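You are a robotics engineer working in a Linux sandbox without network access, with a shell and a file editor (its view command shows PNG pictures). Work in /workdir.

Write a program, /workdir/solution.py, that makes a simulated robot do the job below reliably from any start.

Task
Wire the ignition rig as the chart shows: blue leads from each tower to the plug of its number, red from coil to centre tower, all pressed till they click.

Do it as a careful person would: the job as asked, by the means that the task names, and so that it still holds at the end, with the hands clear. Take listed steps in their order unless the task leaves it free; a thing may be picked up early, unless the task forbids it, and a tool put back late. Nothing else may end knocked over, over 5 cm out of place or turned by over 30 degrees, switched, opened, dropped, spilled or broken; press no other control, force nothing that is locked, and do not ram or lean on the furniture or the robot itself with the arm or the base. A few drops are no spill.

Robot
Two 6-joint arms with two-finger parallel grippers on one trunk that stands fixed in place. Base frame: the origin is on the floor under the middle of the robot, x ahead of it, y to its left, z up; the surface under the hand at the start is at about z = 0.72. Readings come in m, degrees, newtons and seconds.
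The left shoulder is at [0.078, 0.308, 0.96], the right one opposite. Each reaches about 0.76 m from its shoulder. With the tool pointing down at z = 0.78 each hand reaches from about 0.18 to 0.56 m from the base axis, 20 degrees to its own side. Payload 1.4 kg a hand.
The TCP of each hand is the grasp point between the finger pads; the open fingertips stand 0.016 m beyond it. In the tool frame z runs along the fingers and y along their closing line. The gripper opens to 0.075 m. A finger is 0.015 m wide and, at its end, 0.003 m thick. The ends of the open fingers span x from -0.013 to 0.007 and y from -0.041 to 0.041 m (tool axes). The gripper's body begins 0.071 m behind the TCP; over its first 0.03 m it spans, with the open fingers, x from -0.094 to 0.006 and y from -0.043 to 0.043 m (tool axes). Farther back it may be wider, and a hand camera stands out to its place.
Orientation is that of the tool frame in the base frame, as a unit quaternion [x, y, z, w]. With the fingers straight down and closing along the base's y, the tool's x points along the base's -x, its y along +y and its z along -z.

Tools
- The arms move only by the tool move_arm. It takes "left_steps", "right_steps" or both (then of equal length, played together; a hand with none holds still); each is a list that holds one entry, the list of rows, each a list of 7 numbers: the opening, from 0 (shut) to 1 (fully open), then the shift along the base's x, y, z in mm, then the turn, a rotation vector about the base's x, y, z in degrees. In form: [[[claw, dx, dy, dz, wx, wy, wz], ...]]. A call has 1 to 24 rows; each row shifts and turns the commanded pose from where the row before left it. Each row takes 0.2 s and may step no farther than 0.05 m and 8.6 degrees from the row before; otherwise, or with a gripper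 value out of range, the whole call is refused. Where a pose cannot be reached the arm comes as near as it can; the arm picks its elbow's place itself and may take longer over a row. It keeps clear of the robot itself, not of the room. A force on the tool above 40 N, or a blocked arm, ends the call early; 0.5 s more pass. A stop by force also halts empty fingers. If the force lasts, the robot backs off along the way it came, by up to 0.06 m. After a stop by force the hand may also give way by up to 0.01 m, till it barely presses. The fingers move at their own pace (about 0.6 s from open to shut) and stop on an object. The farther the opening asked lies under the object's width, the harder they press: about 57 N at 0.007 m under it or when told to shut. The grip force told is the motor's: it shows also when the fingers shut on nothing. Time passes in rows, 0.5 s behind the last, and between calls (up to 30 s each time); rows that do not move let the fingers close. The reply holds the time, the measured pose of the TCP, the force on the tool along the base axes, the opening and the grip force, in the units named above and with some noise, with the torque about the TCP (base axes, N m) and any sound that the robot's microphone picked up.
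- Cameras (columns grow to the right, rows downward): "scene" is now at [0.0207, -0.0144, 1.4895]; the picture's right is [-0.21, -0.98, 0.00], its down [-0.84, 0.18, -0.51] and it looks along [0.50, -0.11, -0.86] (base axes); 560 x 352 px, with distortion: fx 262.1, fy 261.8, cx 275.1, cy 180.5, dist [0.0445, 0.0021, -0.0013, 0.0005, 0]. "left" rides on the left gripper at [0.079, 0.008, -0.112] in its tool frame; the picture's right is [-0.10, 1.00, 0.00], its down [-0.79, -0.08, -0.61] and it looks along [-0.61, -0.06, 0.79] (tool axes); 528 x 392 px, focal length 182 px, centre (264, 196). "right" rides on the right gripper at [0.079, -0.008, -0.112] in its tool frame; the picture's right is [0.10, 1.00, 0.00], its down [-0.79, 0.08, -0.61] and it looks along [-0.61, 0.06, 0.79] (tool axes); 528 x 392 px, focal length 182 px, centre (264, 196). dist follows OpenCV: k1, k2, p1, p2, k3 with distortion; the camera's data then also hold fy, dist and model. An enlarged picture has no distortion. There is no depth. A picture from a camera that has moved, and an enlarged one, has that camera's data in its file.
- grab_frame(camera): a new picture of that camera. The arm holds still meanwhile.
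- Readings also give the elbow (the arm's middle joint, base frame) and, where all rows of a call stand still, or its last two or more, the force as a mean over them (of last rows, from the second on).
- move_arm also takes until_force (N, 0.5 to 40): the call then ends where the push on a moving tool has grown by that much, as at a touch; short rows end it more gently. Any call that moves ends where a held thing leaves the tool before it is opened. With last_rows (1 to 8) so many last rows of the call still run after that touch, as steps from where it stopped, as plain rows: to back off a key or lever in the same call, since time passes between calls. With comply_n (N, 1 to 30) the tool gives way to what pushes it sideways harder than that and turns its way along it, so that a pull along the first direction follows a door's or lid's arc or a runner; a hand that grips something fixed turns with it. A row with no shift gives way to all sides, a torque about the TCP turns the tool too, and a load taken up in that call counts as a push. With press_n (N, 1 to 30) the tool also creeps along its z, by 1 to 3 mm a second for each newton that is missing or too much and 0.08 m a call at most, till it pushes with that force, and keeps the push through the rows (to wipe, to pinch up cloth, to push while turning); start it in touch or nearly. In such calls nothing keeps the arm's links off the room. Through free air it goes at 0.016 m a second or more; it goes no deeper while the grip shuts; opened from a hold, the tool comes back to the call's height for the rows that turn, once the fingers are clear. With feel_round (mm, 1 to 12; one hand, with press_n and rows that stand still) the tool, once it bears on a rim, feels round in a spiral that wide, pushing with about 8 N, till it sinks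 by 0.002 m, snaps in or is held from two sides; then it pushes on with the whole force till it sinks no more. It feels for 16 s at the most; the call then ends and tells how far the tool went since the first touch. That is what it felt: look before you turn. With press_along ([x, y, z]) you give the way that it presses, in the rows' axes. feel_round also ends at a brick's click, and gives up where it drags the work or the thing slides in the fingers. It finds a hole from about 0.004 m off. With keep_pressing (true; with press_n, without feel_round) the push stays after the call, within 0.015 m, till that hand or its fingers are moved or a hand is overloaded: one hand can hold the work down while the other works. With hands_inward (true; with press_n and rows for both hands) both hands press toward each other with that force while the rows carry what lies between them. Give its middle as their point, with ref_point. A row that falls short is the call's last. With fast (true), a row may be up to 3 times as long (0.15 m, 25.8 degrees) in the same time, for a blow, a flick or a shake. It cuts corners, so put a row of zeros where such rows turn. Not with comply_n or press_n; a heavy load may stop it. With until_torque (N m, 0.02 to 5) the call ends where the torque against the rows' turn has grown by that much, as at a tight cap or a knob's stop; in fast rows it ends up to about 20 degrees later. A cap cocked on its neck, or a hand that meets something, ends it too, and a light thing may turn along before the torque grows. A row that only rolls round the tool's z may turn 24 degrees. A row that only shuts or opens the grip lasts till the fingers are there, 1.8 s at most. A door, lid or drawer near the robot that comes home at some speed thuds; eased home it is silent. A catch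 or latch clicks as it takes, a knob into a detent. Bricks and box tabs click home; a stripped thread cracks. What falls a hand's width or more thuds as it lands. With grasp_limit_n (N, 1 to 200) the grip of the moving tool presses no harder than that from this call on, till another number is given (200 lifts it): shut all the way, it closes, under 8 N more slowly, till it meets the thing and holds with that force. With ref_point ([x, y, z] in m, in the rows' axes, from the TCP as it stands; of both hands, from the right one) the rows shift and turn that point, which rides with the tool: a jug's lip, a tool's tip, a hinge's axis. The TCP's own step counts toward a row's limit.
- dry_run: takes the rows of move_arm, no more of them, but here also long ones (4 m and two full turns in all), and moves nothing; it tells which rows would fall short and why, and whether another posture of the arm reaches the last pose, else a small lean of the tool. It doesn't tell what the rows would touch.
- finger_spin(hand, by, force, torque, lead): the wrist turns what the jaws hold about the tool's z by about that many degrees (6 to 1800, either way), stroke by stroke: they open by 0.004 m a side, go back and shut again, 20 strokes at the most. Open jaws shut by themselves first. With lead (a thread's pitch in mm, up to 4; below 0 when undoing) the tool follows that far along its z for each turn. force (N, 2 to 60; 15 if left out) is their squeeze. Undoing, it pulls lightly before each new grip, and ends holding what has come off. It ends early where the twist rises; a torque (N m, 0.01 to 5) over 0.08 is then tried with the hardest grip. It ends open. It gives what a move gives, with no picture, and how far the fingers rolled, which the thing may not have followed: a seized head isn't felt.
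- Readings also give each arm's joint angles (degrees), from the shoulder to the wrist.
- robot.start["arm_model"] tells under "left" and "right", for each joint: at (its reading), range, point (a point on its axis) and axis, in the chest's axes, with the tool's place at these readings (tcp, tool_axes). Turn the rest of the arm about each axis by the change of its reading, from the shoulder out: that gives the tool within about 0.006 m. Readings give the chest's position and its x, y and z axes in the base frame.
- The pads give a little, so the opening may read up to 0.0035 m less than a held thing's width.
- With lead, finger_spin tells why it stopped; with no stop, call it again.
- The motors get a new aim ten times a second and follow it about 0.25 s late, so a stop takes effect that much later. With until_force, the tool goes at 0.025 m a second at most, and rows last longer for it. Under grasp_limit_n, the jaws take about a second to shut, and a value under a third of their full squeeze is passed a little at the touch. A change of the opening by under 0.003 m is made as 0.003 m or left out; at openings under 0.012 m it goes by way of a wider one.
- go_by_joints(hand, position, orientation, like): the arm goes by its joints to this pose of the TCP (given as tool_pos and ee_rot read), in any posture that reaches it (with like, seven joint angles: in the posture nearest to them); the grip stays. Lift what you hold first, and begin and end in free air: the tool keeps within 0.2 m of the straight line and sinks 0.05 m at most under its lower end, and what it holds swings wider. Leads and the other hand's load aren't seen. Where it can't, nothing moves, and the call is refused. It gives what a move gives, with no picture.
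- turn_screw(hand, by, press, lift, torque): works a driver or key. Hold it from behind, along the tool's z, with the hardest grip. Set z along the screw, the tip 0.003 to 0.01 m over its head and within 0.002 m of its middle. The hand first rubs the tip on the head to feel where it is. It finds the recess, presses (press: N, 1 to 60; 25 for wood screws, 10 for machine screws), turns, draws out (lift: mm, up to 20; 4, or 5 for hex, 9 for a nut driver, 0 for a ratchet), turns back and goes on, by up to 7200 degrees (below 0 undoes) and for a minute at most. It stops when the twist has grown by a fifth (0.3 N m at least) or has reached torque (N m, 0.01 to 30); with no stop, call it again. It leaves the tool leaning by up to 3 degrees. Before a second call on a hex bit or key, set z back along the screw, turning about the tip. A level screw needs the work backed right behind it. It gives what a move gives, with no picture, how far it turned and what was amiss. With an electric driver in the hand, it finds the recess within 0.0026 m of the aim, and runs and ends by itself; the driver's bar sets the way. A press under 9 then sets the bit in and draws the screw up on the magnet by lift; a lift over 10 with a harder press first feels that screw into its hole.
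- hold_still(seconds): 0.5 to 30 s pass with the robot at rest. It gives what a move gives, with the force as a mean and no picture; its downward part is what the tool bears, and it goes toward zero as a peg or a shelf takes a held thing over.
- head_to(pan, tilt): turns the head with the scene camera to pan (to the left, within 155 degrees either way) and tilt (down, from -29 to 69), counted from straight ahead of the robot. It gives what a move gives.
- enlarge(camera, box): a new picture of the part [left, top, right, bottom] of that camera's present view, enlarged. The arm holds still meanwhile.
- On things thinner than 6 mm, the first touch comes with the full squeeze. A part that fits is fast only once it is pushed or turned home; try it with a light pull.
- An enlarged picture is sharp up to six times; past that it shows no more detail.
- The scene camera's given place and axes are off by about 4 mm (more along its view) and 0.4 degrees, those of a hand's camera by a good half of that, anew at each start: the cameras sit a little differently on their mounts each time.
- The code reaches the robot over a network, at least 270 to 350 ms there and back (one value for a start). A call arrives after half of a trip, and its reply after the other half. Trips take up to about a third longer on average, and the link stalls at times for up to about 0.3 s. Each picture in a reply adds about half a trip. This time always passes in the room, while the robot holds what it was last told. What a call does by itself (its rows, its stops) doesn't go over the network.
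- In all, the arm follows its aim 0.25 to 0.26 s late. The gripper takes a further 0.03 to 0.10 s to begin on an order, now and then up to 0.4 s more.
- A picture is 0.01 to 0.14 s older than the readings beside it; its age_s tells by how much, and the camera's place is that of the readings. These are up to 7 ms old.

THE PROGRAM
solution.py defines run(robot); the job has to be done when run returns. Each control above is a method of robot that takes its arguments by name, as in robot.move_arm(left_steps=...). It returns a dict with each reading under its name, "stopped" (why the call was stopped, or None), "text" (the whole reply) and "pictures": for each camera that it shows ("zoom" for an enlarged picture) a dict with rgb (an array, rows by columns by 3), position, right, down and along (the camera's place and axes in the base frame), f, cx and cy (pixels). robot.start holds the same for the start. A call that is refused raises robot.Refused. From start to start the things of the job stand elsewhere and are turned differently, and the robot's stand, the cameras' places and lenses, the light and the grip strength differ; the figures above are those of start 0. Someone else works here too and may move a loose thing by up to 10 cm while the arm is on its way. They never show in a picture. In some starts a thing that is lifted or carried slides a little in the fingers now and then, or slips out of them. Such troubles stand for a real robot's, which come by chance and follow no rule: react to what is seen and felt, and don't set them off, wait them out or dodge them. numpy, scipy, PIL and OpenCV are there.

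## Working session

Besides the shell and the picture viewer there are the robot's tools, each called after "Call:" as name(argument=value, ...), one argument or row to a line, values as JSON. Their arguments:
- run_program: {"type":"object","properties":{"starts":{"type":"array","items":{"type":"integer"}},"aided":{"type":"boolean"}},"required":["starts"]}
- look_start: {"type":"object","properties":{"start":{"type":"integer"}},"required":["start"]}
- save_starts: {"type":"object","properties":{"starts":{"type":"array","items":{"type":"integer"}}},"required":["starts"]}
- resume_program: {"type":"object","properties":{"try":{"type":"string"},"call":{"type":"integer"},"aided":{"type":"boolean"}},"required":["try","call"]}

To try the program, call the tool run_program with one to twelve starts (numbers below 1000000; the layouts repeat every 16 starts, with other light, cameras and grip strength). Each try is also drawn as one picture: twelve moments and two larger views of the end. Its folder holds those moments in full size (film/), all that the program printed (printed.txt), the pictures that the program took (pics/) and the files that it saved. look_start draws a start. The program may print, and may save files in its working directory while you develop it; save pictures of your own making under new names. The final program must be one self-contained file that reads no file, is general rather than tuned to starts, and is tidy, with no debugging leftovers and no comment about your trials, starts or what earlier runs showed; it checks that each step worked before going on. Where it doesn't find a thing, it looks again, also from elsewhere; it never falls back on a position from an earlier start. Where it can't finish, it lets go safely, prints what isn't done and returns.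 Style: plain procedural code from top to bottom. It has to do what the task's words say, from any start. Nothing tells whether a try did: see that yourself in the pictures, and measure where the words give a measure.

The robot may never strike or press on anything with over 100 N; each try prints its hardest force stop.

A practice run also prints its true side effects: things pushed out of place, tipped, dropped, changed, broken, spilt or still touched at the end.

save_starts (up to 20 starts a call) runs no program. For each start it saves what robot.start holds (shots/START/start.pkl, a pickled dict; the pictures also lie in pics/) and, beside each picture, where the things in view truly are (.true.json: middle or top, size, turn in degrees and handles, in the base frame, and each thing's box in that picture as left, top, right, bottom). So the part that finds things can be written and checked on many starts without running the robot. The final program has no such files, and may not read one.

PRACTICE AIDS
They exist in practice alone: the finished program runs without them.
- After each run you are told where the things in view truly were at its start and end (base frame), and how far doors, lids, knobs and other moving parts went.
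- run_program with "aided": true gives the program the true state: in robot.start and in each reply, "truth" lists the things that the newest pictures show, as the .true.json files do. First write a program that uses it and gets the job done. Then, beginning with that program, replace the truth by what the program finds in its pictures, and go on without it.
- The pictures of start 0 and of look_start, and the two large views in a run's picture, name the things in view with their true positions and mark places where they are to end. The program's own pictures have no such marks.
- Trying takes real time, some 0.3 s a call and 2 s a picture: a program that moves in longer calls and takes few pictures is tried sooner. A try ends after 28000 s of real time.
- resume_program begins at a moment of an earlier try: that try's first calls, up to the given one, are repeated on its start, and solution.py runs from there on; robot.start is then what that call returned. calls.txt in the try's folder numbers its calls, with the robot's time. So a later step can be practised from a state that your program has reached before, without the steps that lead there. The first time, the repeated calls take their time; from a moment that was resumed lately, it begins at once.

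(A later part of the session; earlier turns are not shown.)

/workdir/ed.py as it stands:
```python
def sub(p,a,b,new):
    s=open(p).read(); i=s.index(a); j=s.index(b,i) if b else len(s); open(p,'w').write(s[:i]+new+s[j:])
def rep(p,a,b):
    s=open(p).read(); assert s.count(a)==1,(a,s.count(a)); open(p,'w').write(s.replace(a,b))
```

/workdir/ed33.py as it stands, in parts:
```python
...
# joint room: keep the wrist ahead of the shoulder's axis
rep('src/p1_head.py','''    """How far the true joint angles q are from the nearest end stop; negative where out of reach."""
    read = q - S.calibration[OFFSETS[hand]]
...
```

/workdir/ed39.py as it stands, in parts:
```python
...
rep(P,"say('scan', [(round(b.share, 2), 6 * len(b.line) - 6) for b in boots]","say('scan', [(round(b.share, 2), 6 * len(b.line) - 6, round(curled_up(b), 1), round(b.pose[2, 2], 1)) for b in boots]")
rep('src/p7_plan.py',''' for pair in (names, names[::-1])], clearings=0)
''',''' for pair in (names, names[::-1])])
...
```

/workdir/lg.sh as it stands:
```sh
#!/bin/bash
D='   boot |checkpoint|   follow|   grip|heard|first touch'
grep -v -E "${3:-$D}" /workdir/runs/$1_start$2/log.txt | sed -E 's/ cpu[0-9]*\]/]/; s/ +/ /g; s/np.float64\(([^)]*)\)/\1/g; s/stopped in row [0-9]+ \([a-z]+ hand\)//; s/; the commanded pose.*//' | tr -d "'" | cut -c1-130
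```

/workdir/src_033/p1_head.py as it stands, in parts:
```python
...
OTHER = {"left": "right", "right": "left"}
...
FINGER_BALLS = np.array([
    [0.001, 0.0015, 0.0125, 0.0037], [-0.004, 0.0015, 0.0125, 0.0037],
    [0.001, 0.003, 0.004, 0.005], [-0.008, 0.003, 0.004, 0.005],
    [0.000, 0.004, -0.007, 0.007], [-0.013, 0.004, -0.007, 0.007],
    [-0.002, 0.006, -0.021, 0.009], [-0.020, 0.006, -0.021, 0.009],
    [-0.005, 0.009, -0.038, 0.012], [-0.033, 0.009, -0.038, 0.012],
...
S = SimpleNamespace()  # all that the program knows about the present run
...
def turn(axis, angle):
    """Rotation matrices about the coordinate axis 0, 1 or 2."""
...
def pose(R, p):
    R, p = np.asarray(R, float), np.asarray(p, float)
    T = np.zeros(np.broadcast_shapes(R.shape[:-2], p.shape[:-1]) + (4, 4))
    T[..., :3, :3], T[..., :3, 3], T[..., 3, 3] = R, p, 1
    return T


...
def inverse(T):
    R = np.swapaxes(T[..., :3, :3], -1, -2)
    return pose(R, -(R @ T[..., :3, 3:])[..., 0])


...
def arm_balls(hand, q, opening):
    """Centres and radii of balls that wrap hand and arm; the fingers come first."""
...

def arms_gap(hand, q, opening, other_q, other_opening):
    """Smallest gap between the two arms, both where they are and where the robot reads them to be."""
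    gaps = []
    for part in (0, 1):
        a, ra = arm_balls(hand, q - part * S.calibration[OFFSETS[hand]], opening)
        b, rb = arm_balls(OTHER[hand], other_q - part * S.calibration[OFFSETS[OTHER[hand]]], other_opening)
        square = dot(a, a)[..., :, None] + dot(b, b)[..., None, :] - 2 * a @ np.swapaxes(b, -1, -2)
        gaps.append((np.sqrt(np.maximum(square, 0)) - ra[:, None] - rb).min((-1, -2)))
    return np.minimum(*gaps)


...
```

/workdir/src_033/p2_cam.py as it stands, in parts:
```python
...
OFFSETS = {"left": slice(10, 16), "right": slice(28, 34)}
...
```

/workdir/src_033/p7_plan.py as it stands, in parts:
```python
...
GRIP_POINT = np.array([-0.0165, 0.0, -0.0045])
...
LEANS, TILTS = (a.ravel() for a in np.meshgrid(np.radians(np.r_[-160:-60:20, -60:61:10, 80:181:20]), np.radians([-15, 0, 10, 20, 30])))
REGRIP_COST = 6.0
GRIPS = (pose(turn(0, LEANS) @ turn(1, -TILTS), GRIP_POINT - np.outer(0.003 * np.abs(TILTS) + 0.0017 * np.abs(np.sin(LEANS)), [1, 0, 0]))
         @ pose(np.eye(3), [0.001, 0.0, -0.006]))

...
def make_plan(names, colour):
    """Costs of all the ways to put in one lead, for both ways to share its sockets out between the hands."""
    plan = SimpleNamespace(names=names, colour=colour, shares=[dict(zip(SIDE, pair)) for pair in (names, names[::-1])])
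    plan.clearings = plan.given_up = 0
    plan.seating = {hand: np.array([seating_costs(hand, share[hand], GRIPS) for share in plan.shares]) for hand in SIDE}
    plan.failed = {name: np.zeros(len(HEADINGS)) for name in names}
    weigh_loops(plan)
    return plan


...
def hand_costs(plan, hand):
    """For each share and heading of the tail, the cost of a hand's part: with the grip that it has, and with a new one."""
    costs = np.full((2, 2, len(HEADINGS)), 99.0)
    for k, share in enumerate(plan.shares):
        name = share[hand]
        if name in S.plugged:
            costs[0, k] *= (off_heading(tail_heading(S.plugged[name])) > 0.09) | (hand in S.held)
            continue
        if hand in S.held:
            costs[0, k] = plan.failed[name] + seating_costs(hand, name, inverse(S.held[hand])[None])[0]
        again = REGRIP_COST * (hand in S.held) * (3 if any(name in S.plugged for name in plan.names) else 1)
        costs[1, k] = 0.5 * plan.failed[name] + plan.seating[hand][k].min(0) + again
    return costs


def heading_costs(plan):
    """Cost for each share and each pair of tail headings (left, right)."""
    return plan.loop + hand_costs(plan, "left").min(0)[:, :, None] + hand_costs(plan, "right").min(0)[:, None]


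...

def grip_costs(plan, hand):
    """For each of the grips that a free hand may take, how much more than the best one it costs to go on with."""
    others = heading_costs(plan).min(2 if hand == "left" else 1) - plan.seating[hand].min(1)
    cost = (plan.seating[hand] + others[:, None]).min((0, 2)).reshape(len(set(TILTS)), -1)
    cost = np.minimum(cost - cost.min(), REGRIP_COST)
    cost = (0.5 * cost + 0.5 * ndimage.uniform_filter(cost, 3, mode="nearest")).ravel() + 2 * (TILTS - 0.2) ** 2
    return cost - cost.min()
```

```bash
cd /workdir && ./lg.sh 033 2 | awk -F'[][ ]' '$2>=50 && $2<=200' | cut -c1-150; ls runs/033_start2 | grep -E 'keep_0[01]' | tr '\n' ' '; cat t58.py
```

```text
[58 148s] options [(b, 4.1), (b, 9.1), (b, 7.7)]
[66 162s] pick [ 0.0202 -0.2298 0.7249] (right, blue)
[76 189s] scan [(0.59, 300), (0.79, 288), (0.82, 306)] [306, 312, 186] tangled
[76 189s] take tangled
[78 203s] lay down [ 0.05 -0.21 0.76] 84.0 206.0
[94 244s] options [(b, 4.5), (b, 2.2), (b, 13.5), (b, 5.7), (b, 3.6)]
[105 264s] pick [ 0.0802 -0.23 0.725 ] (right, blue)
[114 286s] scan [(0.56, 300), (0.75, 252), (0.81, 306)] [294, 180, 36] tangled
[114 286s] take tangled
[116 301s] lay down [ 0.05 -0.22 0.76] 68.0 206.0
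[132 337s] options [(b, 7.0), (b, 4.2), (b, 2.5)]
[140 353s] pick [ 0.0499 -0.2301 0.725 ] (right, blue)
[151 380s] scan [(0.79, 300), (0.48, 138)] [294, 12, 30, 204] tangled
[151 380s] take tangled
[153 396s] lay down [ 0.05 -0.23 0.76] 134.0 209.0
[170 438s] options [(b, 3.3), (b, 9.2), (b, 0.2)]
[184 459s] pick [ 0.08 -0.26 0.7249] (right, blue)
[194 488s] scan [(0.81, 282), (0.66, 294)] [288] 
[195 488s] in the way 0.0
[195 488s] take cost 3.0 True [40. 10.]
keep_0058_pick.pkl keep_0076_air.pkl keep_0094_pick.pkl keep_0114_air.pkl keep_0132_pick.pkl keep_0151_air.pkl keep_0170_pick.pkl keep_0194_air.pkl keep_0195_way.pkl from lib import *
ims=[];lab=[]
for a in sys.argv[1:]:
    r,s,n=a.split(':')
    V,found,options=kept(f'runs/{r}_start{s}/keep_{int(n):04d}_pick.pkl')
    v=V[0]; im=draw_lines(v,found['blue']+found['red'])
    for o in options:
        u=project(v,o.pose[:3,3]).astype(int); cv2.circle(im,tuple(u),5,(255,0,0),2); cv2.putText(im,'%.1f'%o.cost,tuple(u+[6,-6]),0,0.55,(0,0,0),2)
    ims.append(im); lab.append(a)
sheet(ims,2 if len(ims)<5 else 3,labels=lab)
```

```bash
cd /workdir && python3 t58.py 033:2:58 033:2:94 033:2:132 033:2:170 033:1:148 033:1:181 033:1:222 033:1:260 033:3:1128 2>&1 | tail -3; ls runs/033_start1 runs/033_start3 | grep pick | tr '\n' ' '
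```

```text
    things,st=pickle.load(open(f,'rb')); take_readings(st['last']); vars(S).update(st); return things
                          ~~~~^^^^^^^^
FileNotFoundError: [Errno 2] No such file or directory: 'runs/033_start1/keep_0148_pick.pkl'
keep_0065_pick.pkl keep_0104_pick.pkl keep_0142_pick.pkl keep_0179_pick.pkl keep_0220_pick.pkl keep_0260_pick.pkl keep_0450_pick.pkl keep_0485_pick.pkl keep_0559_pick.pkl keep_0644_pick.pkl keep_0818_pick.pkl keep_1028_pick.pkl keep_1073_pick.pkl keep_0064_pick.pkl keep_0105_pick.pkl keep_0275_pick.pkl keep_0493_pick.pkl keep_0724_pick.pkl keep_0903_pick.pkl keep_1066_pick.pkl keep_1085_pick.pkl keep_1126_pick.pkl keep_1163_pick.pkl keep_1174_pick.pkl keep_1346_pick.pkl 
```

```bash
cd /workdir && python3 t58.py 033:2:58 033:2:94 033:2:132 033:2:170 033:1:142 033:1:179 033:1:220 033:1:260 033:3:1126 2>&1 | tail -3
```

```text
(no output)
```

View /workdir/v/a.png

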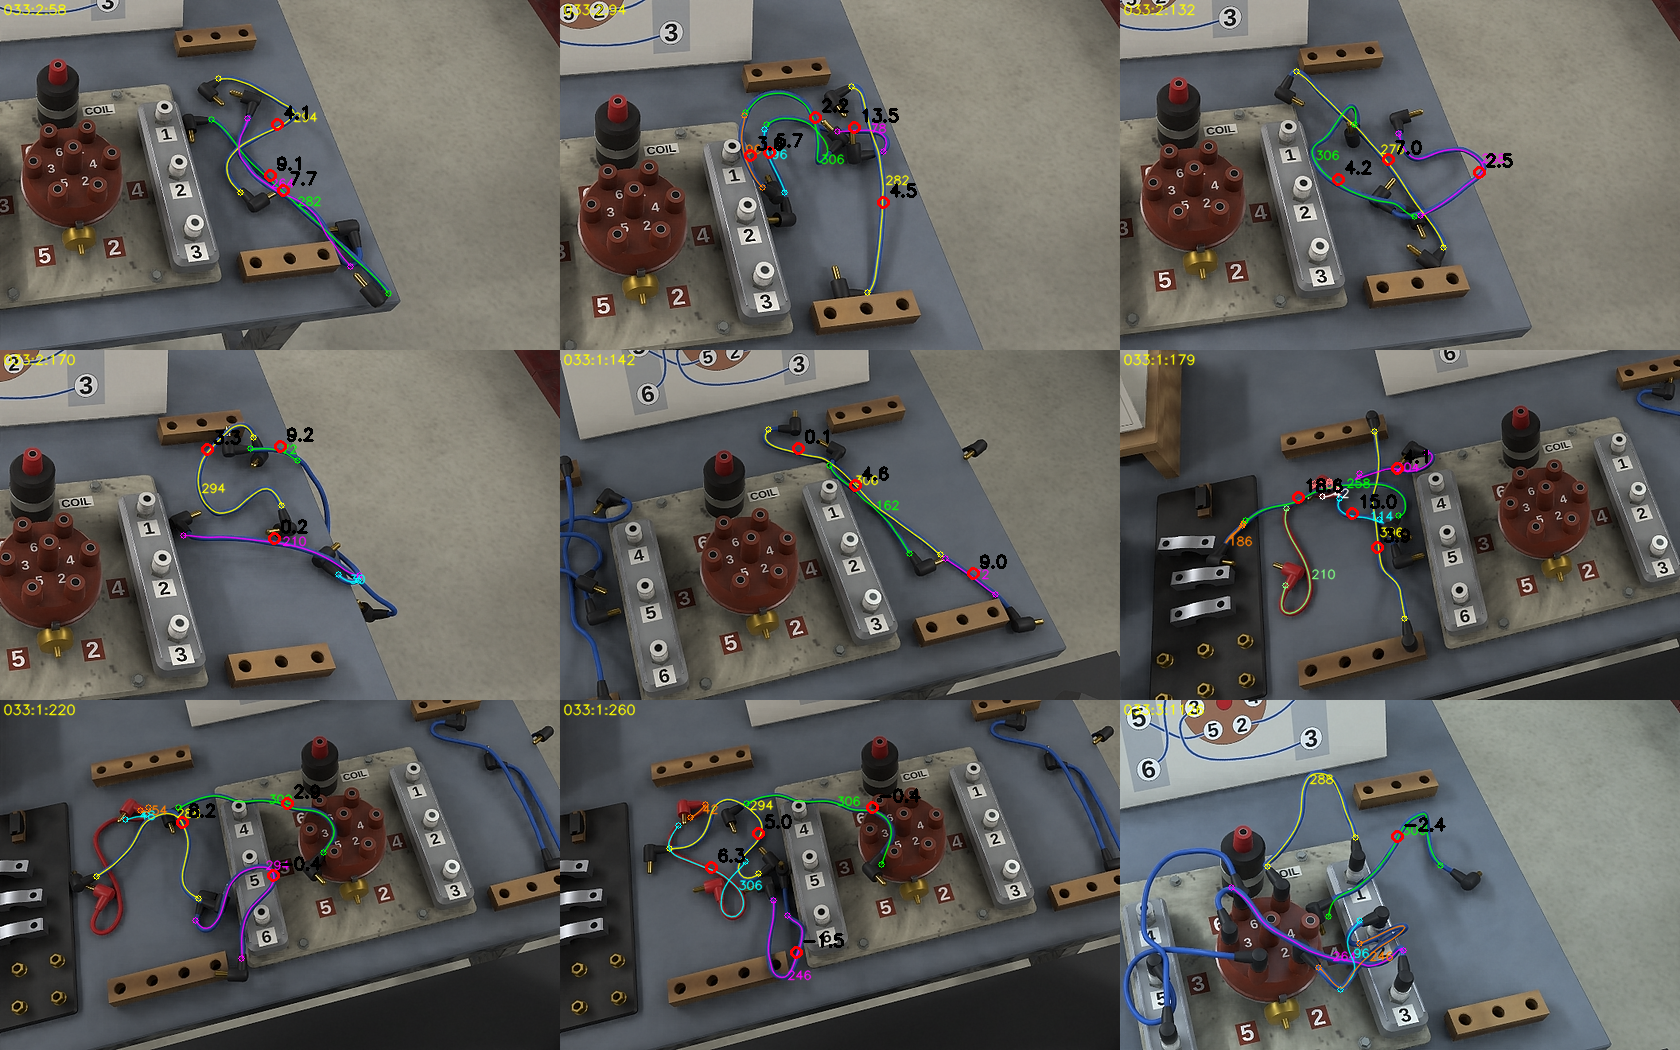

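```bash
cd /workdir && cp -r src src_034 && cat ed.py && cat > edit1.py <<'E'
from ed import *
rep('src/p1_head.py','''def arms_gap(hand, q, opening, other_q, other_opening):
    """Smallest gap between the two arms, both where they are and where the robot reads them to be."""
    gaps = []
    for part in (0, 1):
        a, ra = arm_balls(hand, q - part * S.calibration[OFFSETS[hand]], opening)
        b, rb = arm_balls(OTHER[hand], other_q - part * S.calibration[OFFSETS[OTHER[hand]]], other_opening)
''','''def arms_gap(hand, q, opening, other_q, other_opening, leeway=0.0):
    """Smallest gap between the two arms, both where they are and where the robot reads them to be.

    Where the fingers are meant to meet, their tips count as thinner by the leeway.
    """
    gaps = []
    for part in (0, 1):
        a, ra = arm_balls(hand, q - part * S.calibration[OFFSETS[hand]], opening)
        b, rb = arm_balls(OTHER[hand], other_q - part * S.calibration[OFFSETS[OTHER[hand]]], other_opening)
        for radii in (ra, rb):
            radii[:2 * len(FINGER_BALLS)] -= leeway * (1 + 2 * part) * np.tile(1 + FINGER_BALLS[:, 2] / 0.08, 2)
''')
rep('src/p7_plan.py','REGRIP_COST = 6.0','REGRIP_COST = 4.0')
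rep('src/p7_plan.py','''GRIPS = (pose(turn(0, LEANS) @ turn(1, -TILTS), GRIP_POINT - np.outer(0.003 * np.abs(TILTS) + 0.0017 * np.abs(np.sin(LEANS)), [1, 0, 0]))
         @ pose(np.eye(3), [0.001, 0.0, -0.006]))''','''PAD = pose(np.eye(3), [-0.001, 0.0, 0.006])  # where the tail lies between the fingers
GRIPS = (pose(turn(0, LEANS) @ turn(1, -TILTS), GRIP_POINT - np.outer(0.003 * np.abs(TILTS) + 0.0017 * np.abs(np.sin(LEANS)), [1, 0, 0]))
         @ inverse(PAD))''')
rep('src/p7_plan.py','plan.clearings = plan.given_up = 0','plan.clearings = plan.given_up = plan.failed_regrips = 0')
rep('src/p7_plan.py','''        again = REGRIP_COST * (hand in S.held) * (3 if any(name in S.plugged for name in plan.names) else 1)
''','''        again = (REGRIP_COST + 1.5 * plan.failed_regrips) * (hand in S.held)
''')
sub('src/p7_plan.py','def grip_costs(plan, hand):','    return cost - cost.min()','''def grip_costs(plan, hand, most=REGRIP_COST):
    """For each of the grips that a hand may take, how much more than the best one it costs to go on with."""
    own = hand_costs(plan, hand)
    others = heading_costs(plan).min(2 if hand == "left" else 1) - own.min(0) + own[1] - plan.seating[hand].min(1)
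    cost = (plan.seating[hand] + others[:, None]).min((0, 2)).reshape(len(set(TILTS)), -1)
    cost = np.minimum(cost - cost.min(), most)
    cost = (0.5 * cost + 0.5 * ndimage.uniform_filter(cost, 3, mode="nearest")).ravel() + 2 * (TILTS - 0.2) ** 2
    cost = cost + 0.7 * np.maximum(np.abs(LEANS) - 1.3, 0)
''')
E
python3 edit1.py; tail -15 src/p7_plan.py
```

```text
def sub(p,a,b,new):
    s=open(p).read(); i=s.index(a); j=s.index(b,i) if b else len(s); open(p,'w').write(s[:i]+new+s[j:])
def rep(p,a,b):
    s=open(p).read(); assert s.count(a)==1,(a,s.count(a)); open(p,'w').write(s.replace(a,b))
    cost = heading_costs(plan)
    k, *ways = index = np.unravel_index(cost.argmin(), cost.shape)
    return SimpleNamespace(cost=cost.min(), index=index, sockets=plan.shares[k], angles=dict(zip(SIDE, HEADINGS[ways])),
                           anew=[hand for hand, way in zip(SIDE, ways) if hand in S.held and hand_costs(plan, hand)[:, k, way].argmin()])


def grip_costs(plan, hand, most=REGRIP_COST):
    """For each of the grips that a hand may take, how much more than the best one it costs to go on with."""
    own = hand_costs(plan, hand)
    others = heading_costs(plan).min(2 if hand == "left" else 1) - own.min(0) + own[1] - plan.seating[hand].min(1)
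    cost = (plan.seating[hand] + others[:, None]).min((0, 2)).reshape(len(set(TILTS)), -1)
    cost = np.minimum(cost - cost.min(), most)
    cost = (0.5 * cost + 0.5 * ndimage.uniform_filter(cost, 3, mode="nearest")).ravel() + 2 * (TILTS - 0.2) ** 2
    cost = cost + 0.7 * np.maximum(np.abs(LEANS) - 1.3, 0)
    return cost - cost.min()
```

```bash
cd /workdir && ls && wc -l src/*.py
```

```text
ba0.py
ba1.pkl
ba1.py
ba2.pkl
ba2.py
ba3.py
ba4.py
chk.py
col0.py
dev.py
ed.py
ed32.py
ed32b.py
ed33.py
ed34.py
ed35.py
ed36.py
ed37.py
ed38.py
ed39.py
ed40.py
edit1.py
lg.sh
lg2.sh
lg3.sh
lib.py
mk.sh
mont.py
ortho.py
pics
rig0.npy
runs
shots
solution.py
solution_033.py
src
src_020
src_023
src_026
src_029
src_030
src_031
src_032
src_033
src_034
start0
t1.py
t10.py
t11.py
t12.py
t13.py
t14.py
t15.py
t16.py
t17.py
t18.py
t19.py
t2.py
t20.py
t21.py
t22.py
t23.py
t24.py
t25.py
t26.py
t27.py
t28.py
t29.py
t3.py
t30.py
t31.py
t32.py
t33.py
t34.py
t35.py
t36.py
t37.py
t38.py
t39.py
t4.py
t40.py
t41.py
t42.py
t43.py
t44.py
t45.py
t46.py
t47.py
t48.py
t49.py
t49_0136.pkl
t49_2457.pkl
t49a.txt
t49b.txt
t5.py
t50.py
t51.py
t52.py
t53.py
t54.py
t55.py
t56.py
t57.py
t58.py
t59.py
t6.pkl
t6.py
t60.py
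t61.py
t62.py
t63.py
t64.py
t65.py
t65a.txt
t65b.txt
t66.py
t67.py
t68.py
t69.py
t7.py
t70.py
t71.py
t72.py
t8.py
t9.py
tip0.py
tm.py
v
    80 src/base.py
    66 src/dev_tail.py
    15 src/e1.py
    19 src/e10.py
    33 src/e11.py
    11 src/e12.py
    21 src/e13.py
     2 src/e14.py
    28 src/e15.py
    22 src/e16.py
    82 src/e17.py
    18 src/e18.py
    31 src/e2.py
    22 src/e3.py
    35 src/e4.py
    33 src/e5.py
    15 src/e6.py
    22 src/e7.py
    51 src/e8.py
    39 src/e9.py
   281 src/p1_head.py
   298 src/p2_cam.py
   263 src/p3_move.py
   219 src/p4_see.py
   229 src/p5_trace.py
   158 src/p6_pick.py
   148 src/p7_plan.py
   386 src/p8_air.py
   351 src/p9_seat.py
   183 src/p9_wire.py
  3161 total
```

```bash
cd /workdir && cat src/p1_head.py
```

```text
"""Wire the ignition rig: six blue leads from tower to plug, the red one from coil to centre tower.

For each lead one hand lifts it off the bench by its cable. The other hand takes a dangling boot
along its pin, the first hand then takes the second boot likewise, and each hand presses its boot
into its socket. Lengths are in metres and angles in radians unless said otherwise.
"""
from itertools import combinations, permutations
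from types import SimpleNamespace

import cv2
import numpy as np
from scipy import ndimage
from scipy.optimize import least_squares
from scipy.spatial import cKDTree
from scipy.spatial.transform import Rotation

cv2.setNumThreads(1)

# ---------------------------------------------------------------- the robot

SIDE = {"left": 1.0, "right": -1.0}
OTHER = {"left": "right", "right": "left"}
JOINT_LOW = np.radians([-100, -88, 22, -88, 2, -118])
JOINT_HIGH = np.radians([100, 118, 170, 88, 178, 118])
TCP_FROM_WRIST = np.array([0.044, 0.0, 0.1663])
FULL_OPENING = 0.075
UP = np.array([0.0, 0.0, 1.0])
# Balls that wrap a finger: x, y (outward from its pad), z, radius.
FINGER_BALLS = np.array([
    [0.001, 0.0015, 0.0125, 0.0037], [-0.004, 0.0015, 0.0125, 0.0037],
    [0.001, 0.003, 0.004, 0.005], [-0.008, 0.003, 0.004, 0.005],
    [0.000, 0.004, -0.007, 0.007], [-0.013, 0.004, -0.007, 0.007],
    [-0.002, 0.006, -0.021, 0.009], [-0.020, 0.006, -0.021, 0.009],
    [-0.005, 0.009, -0.038, 0.012], [-0.033, 0.009, -0.038, 0.012],
    [-0.008, 0.012, -0.058, 0.015], [-0.041, 0.012, -0.058, 0.015], [-0.074, 0.012, -0.062, 0.015]])
# Balls that wrap the gripper's body, its motors, the camera and its bracket (tool frame).
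HAND_BALLS = np.array(
    [[x, y, -0.085, 0.018] for x in (-0.009, -0.044, -0.079) for y in (-0.028, 0.0, 0.028)]
    + [[-0.044, 0.0, z, 0.034] for z in (-0.115, -0.145, -0.175)]
    + [[0.088, 0.0, -0.123, 0.021], [0.052, 0.0, -0.126, 0.013], [0.018, 0.0, -0.126, 0.013]])

# ---------------------------------------------------------------- the bench, in the rig's frame
# The origin is on the floor under the cap's middle and x points at the coil.

TABLE_Z = 0.72
SOCKETS = {"centre tower": (0.0, 0.0, 0.845), "coil": (0.118, 0.0, 0.833)}
for _place, _number in enumerate((1, 4, 2, 5, 3, 6)):  # the firing order, clockwise
    _angle = np.radians(-30 - 60 * _place)
    SOCKETS["tower %d" % _number] = (0.042 * np.cos(_angle), 0.042 * np.sin(_angle), 0.825)
    SOCKETS["plug %d" % _number] = (0.075 - 0.075 * ((_number - 1) % 3), -0.12 if _number < 4 else 0.12, 0.789)
SOCKETS = {name: np.array(place) for name, place in SOCKETS.items()}
RACK_HOLES = np.array([[x, y, 0.742] for x in (-0.109, 0.211)
                       for y in (0.301, 0.263, 0.225, 0.187, -0.187, -0.225, -0.263)])
LANDMARKS = np.vstack([list(SOCKETS.values()), RACK_HOLES])
TABLE = (-0.167, 0.55, -0.335, 1.3)
# Boxes (x from, x to, y from, y to, top) and upright cylinders (x, y, radius, top).
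BOXES = np.array([
    TABLE + (TABLE_Z,), (-0.12, 0.152, -0.15, 0.15, 0.728),
    (-0.112, 0.098, 0.098, 0.142, 0.762), (-0.112, 0.098, -0.142, -0.098, 0.762),
    (-0.122, -0.096, 0.171, 0.317, 0.742), (0.198, 0.224, 0.171, 0.317, 0.742),
    (-0.122, -0.096, -0.279, -0.171, 0.742), (0.198, 0.224, -0.279, -0.171, 0.742),
    (-0.092, -0.05, -0.02, 0.02, 0.765),
    (-0.12, 0.18, 0.355, 0.48, 0.725), (-0.11, 0.17, 0.37, 0.47, 0.76),
    (-0.14, 0.18, 0.5, 1.3, 0.85), (0.19, 0.55, 0.45, 1.3, 0.93), (0.27, 0.55, 0.47, 1.3, 1.1)])
CYLINDERS = np.array([(0.0, 0.0, 0.06, 0.798), (0.0, 0.0, 0.045, 0.806), (0.118, 0.0, 0.027, 0.812)]
                     + [(x, y, 0.0095, z) for x, y, z in SOCKETS.values()])
CHART_LEAN = 0.22
CHART_HEIGHT = 0.34

S = SimpleNamespace()  # all that the program knows about the present run


# ---------------------------------------------------------------- geometry

def unit(v):
    v = np.asarray(v, float)
    return v / np.maximum(np.linalg.norm(v, axis=-1, keepdims=True), 1e-12)


def norm(v):
    return np.linalg.norm(v, axis=-1)


def dot(a, b):
    return (np.asarray(a) * b).sum(-1)


def turn(axis, angle):
    """Rotation matrices about the coordinate axis 0, 1 or 2."""
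    angle = np.asarray(angle, float)
    i, j = (axis + 1) % 3, (axis + 2) % 3
    R = np.zeros(angle.shape + (3, 3))
    R[..., axis, axis] = 1
    R[..., i, i] = R[..., j, j] = np.cos(angle)
    R[..., j, i] = np.sin(angle)
    R[..., i, j] = -R[..., j, i]
    return R


def rotation(vector):
    return Rotation.from_rotvec(vector).as_matrix()


def rotvec(R):
    return Rotation.from_matrix(R).as_rotvec()


def pose(R, p):
    R, p = np.asarray(R, float), np.asarray(p, float)
    T = np.zeros(np.broadcast_shapes(R.shape[:-2], p.shape[:-1]) + (4, 4))
    T[..., :3, :3], T[..., :3, 3], T[..., 3, 3] = R, p, 1
    return T


def frame(z, x, p):
    """Pose at p with the given z axis and with its x axis as near to x as can be."""
    z = unit(z)
    x = unit(x - dot(x, z)[..., None] * z)
    x, z = np.broadcast_arrays(x, z)
    return pose(np.stack([x, np.cross(z, x), z], -1), p)


def inverse(T):
    R = np.swapaxes(T[..., :3, :3], -1, -2)
    return pose(R, -(R @ T[..., :3, 3:])[..., 0])


def carry(T, points):
    """Points given in the frame T, expressed in the frame that T is given in."""
    points = np.asarray(points, float)
    if points.ndim == 1:
        return T[..., :3, :3] @ points + T[..., :3, 3]
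    return points @ np.swapaxes(T[..., :3, :3], -1, -2) + T[..., None, :3, 3]


def shifted(T, shift):
    return pose(T[..., :3, :3], T[..., :3, 3] + shift)


def nudge(six):
    return pose(rotation(six[3:]), six[:3])


def heading(angle):
    return np.stack([np.cos(angle), np.sin(angle), np.zeros_like(angle)], -1)


def arm_chain(hand, q):
    """Tool pose, and the places of shoulder, elbow, wrist and wrist motor, for joint angles q."""
    s = SIDE[hand]
    R = turn(2, -s * q[..., 0])
    shoulder = np.array([0.06, 0.3 * s, 0.96]) + R @ [0.02, 0, 0]
    R = R @ turn(1, q[..., 1])
    elbow = shoulder + R @ [0, 0, 0.264]
    R = R @ turn(1, q[..., 2] - np.pi / 2)
    wrist = elbow + R @ [0.245, 0, 0.06]
    R = R @ turn(1, q[..., 3])
    centre = wrist + R @ [0.074, 0, 0]
    motor = centre + R @ [0, 0, 0.05]
    R = R @ turn(2, s * (q[..., 4] - np.pi / 2)) @ turn(0, -s * q[..., 5]) @ turn(1, np.pi / 2)
    return pose(R, centre + R @ TCP_FROM_WRIST), shoulder, elbow, wrist, motor


def forward(hand, q):
    return arm_chain(hand, q)[0]


def gravity_load(hand, q):
    """Rough torques (N m) that the arm's own weight puts on its joints."""
    T, _, elbow, wrist, motor = arm_chain(hand, q[..., None, :] + 1e-4 * np.eye(7, 6))
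    energy = 9.8 * (1.25 * elbow + 0.7 * wrist + 0.35 * motor + carry(T, [-0.024, 0, -0.12]))[..., 2]
    return (energy[..., 6:] - energy[..., :6]) / 1e-4


def joints_for(hand, T):
    """Joint angles that put the tool at T; NaN where it is out of reach."""
    s = SIDE[hand]
    R = T[..., :3, :3]
    w = T[..., :3, 3] - R @ TCP_FROM_WRIST - [0.06, 0.3 * s, 0.96]
    bearing = np.arctan2(w[..., 1], w[..., 0])
    M = turn(2, -bearing) @ R @ turn(1, -np.pi / 2)
    yaw = np.arcsin(np.clip(M[..., 1, 0], -1, 1))
    pitch = np.arctan2(-M[..., 2, 0], M[..., 0, 0])
    roll = np.arctan2(-M[..., 1, 2], M[..., 1, 1])
    out = np.hypot(w[..., 0], w[..., 1]) - 0.02 - 0.074 * np.cos(pitch)
    up = w[..., 2] + 0.074 * np.sin(pitch)
    upper, fore = 0.264, np.hypot(0.245, 0.06)
    c = (out ** 2 + up ** 2 - upper ** 2 - fore ** 2) / (2 * upper * fore)
    bend = np.arccos(np.where(np.abs(c) <= 1, c, np.nan))
    q2 = np.arctan2(out, up) - np.arctan2(fore * np.sin(bend), upper + fore * np.cos(bend))
    q3 = bend + np.arctan2(0.06, 0.245)
    return np.stack([-s * bearing, q2, q3, pitch - q2 - q3 + np.pi / 2, np.pi / 2 + s * yaw, -s * roll], -1)


def joint_room(hand, q):
    """How far the true joint angles q are from an end stop or from turning over backward; negative where out of reach."""
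    read = q - S.calibration[OFFSETS[hand]]
    slope = read[..., 1] + read[..., 2]
    ahead = 0.264 * np.sin(read[..., 1]) + 0.245 * np.sin(slope) - 0.06 * np.cos(slope) + 0.074 * np.sin(slope + read[..., 3])
    return np.nan_to_num(np.minimum(np.minimum(read - JOINT_LOW, JOINT_HIGH - read).min(-1), 4 * (ahead - 0.06)), nan=-9.0)


# ---------------------------------------------------------------- clearances

def hand_balls(opening):
    finger = FINGER_BALLS + [0, opening / 2, 0, 0]
    return np.vstack([finger, finger * [1, -1, 1, 1], HAND_BALLS])


def arm_balls(hand, q, opening):
    """Centres and radii of balls that wrap hand and arm; the fingers come first."""
    T, shoulder, elbow, wrist, motor = arm_chain(hand, q)
    balls = hand_balls(opening)
    links = [motor, wrist] + [elbow + t * (wrist - elbow) for t in (0.75, 0.5, 0.25, 0.0)]
    links += [shoulder + t * (elbow - shoulder) for t in (0.7, 0.4)]
    centres = np.concatenate([carry(T, balls[:, :3]), np.stack(links, -2)], -2)
    return centres, np.r_[balls[:, 3], 0.042, 0.048, 0.045, 0.045, 0.05, 0.06, 0.05, 0.05]


def box_distance(dx, dy, dz):
    outside = np.sqrt(np.maximum(dx, 0) ** 2 + np.maximum(dy, 0) ** 2 + np.maximum(dz, 0) ** 2)
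    return outside + np.minimum(np.maximum(np.maximum(dx, dy), dz), 0)


def bench_distance(points):
    """Signed distance from base-frame points to the bench and all that stands on it."""
    x, y, z = np.moveaxis(to_rig(points).astype(np.float32), -1, 0)
    d = np.full(x.shape, 1.0, np.float32)
    for x0, x1, y0, y1, top in BOXES.astype(np.float32):
        d = np.minimum(d, box_distance(np.maximum(x0 - x, x - x1), np.maximum(y0 - y, y - y1), z - top))
    near = (np.abs(x - 0.02) < 0.22) & (np.abs(y) < 0.22) & (z < 0.96)
    xn, yn, zn = x[near][:, None], y[near][:, None], z[near][:, None]
    posts = np.vstack([CYLINDERS] + [np.r_[SOCKETS[name][:2], 0.009, SOCKETS[name][2] + 0.025] for name in S.plugged])
    radial = np.hypot(xn - posts[:, 0], yn - posts[:, 1]) - posts[:, 2]
    d[near] = np.minimum(d[near], box_distance(radial, -1.0, zn - posts[:, 3]).min(-1))
    cx, cy, yaw, half = S.chart
    ahead = (x - cx) * np.cos(yaw) + (y - cy) * np.sin(yaw)
    aside = (y - cy) * np.cos(yaw) - (x - cx) * np.sin(yaw)
    front = (z - TABLE_Z) * np.sin(CHART_LEAN) - ahead * np.cos(CHART_LEAN)
    return np.minimum(d, box_distance(front, np.abs(aside) - half, z - TABLE_Z - CHART_HEIGHT))


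def trunk_distance(points):
    """Signed distance to the plate that carries the arms and to the camera's mast."""
    x, y, z = np.moveaxis(points, -1, 0)
    plate = box_distance(np.abs(x - 0.035) - 0.12, np.abs(y) - 0.41, np.abs(z - 0.86) - 0.04)
    return np.minimum(plate, np.hypot(x + 0.03, y) - 0.08)


def room_gaps(hand, q, opening):
    """Gap between each ball of the arm and the fixed things."""
    centres, radii = arm_balls(hand, q, opening)
    d = np.minimum(bench_distance(centres), trunk_distance(centres)) - radii
    d[..., -2:] = np.maximum(d[..., -2:], 0.05)
    own = norm(centres[..., :-8, None, :] - centres[..., None, -2:, :]).min(-1) - radii[:-8] - 0.045
    d[..., :-8] = np.minimum(d[..., :-8], own)
    return d


def arms_gap(hand, q, opening, other_q, other_opening, leeway=0.0):
    """Smallest gap between the two arms, both where they are and where the robot reads them to be.

    Where the fingers are meant to meet, their tips count as thinner by the leeway.
    """
    gaps = []
    for part in (0, 1):
        a, ra = arm_balls(hand, q - part * S.calibration[OFFSETS[hand]], opening)
        b, rb = arm_balls(OTHER[hand], other_q - part * S.calibration[OFFSETS[OTHER[hand]]], other_opening)
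        for radii in (ra, rb):
            radii[:2 * len(FINGER_BALLS)] -= leeway * (1 + 2 * part) * np.tile(1 + FINGER_BALLS[:, 2] / 0.08, 2)
        square = dot(a, a)[..., :, None] + dot(b, b)[..., None, :] - 2 * a @ np.swapaxes(b, -1, -2)
        gaps.append((np.sqrt(np.maximum(square, 0)) - ra[:, None] - rb).min((-1, -2)))
    return np.minimum(*gaps)


def sight_gap(eye, target, centres, radii):
    """By how much the balls miss the line of sight from eye to target."""
    eye, span = np.asarray(eye)[..., None, :], (np.asarray(target) - eye)[..., None, :]
    t = np.clip(dot(centres - eye, span) / dot(span, span), 0, 1)
    return (norm(centres - eye - t[..., None] * span) - radii).min(-1)
```

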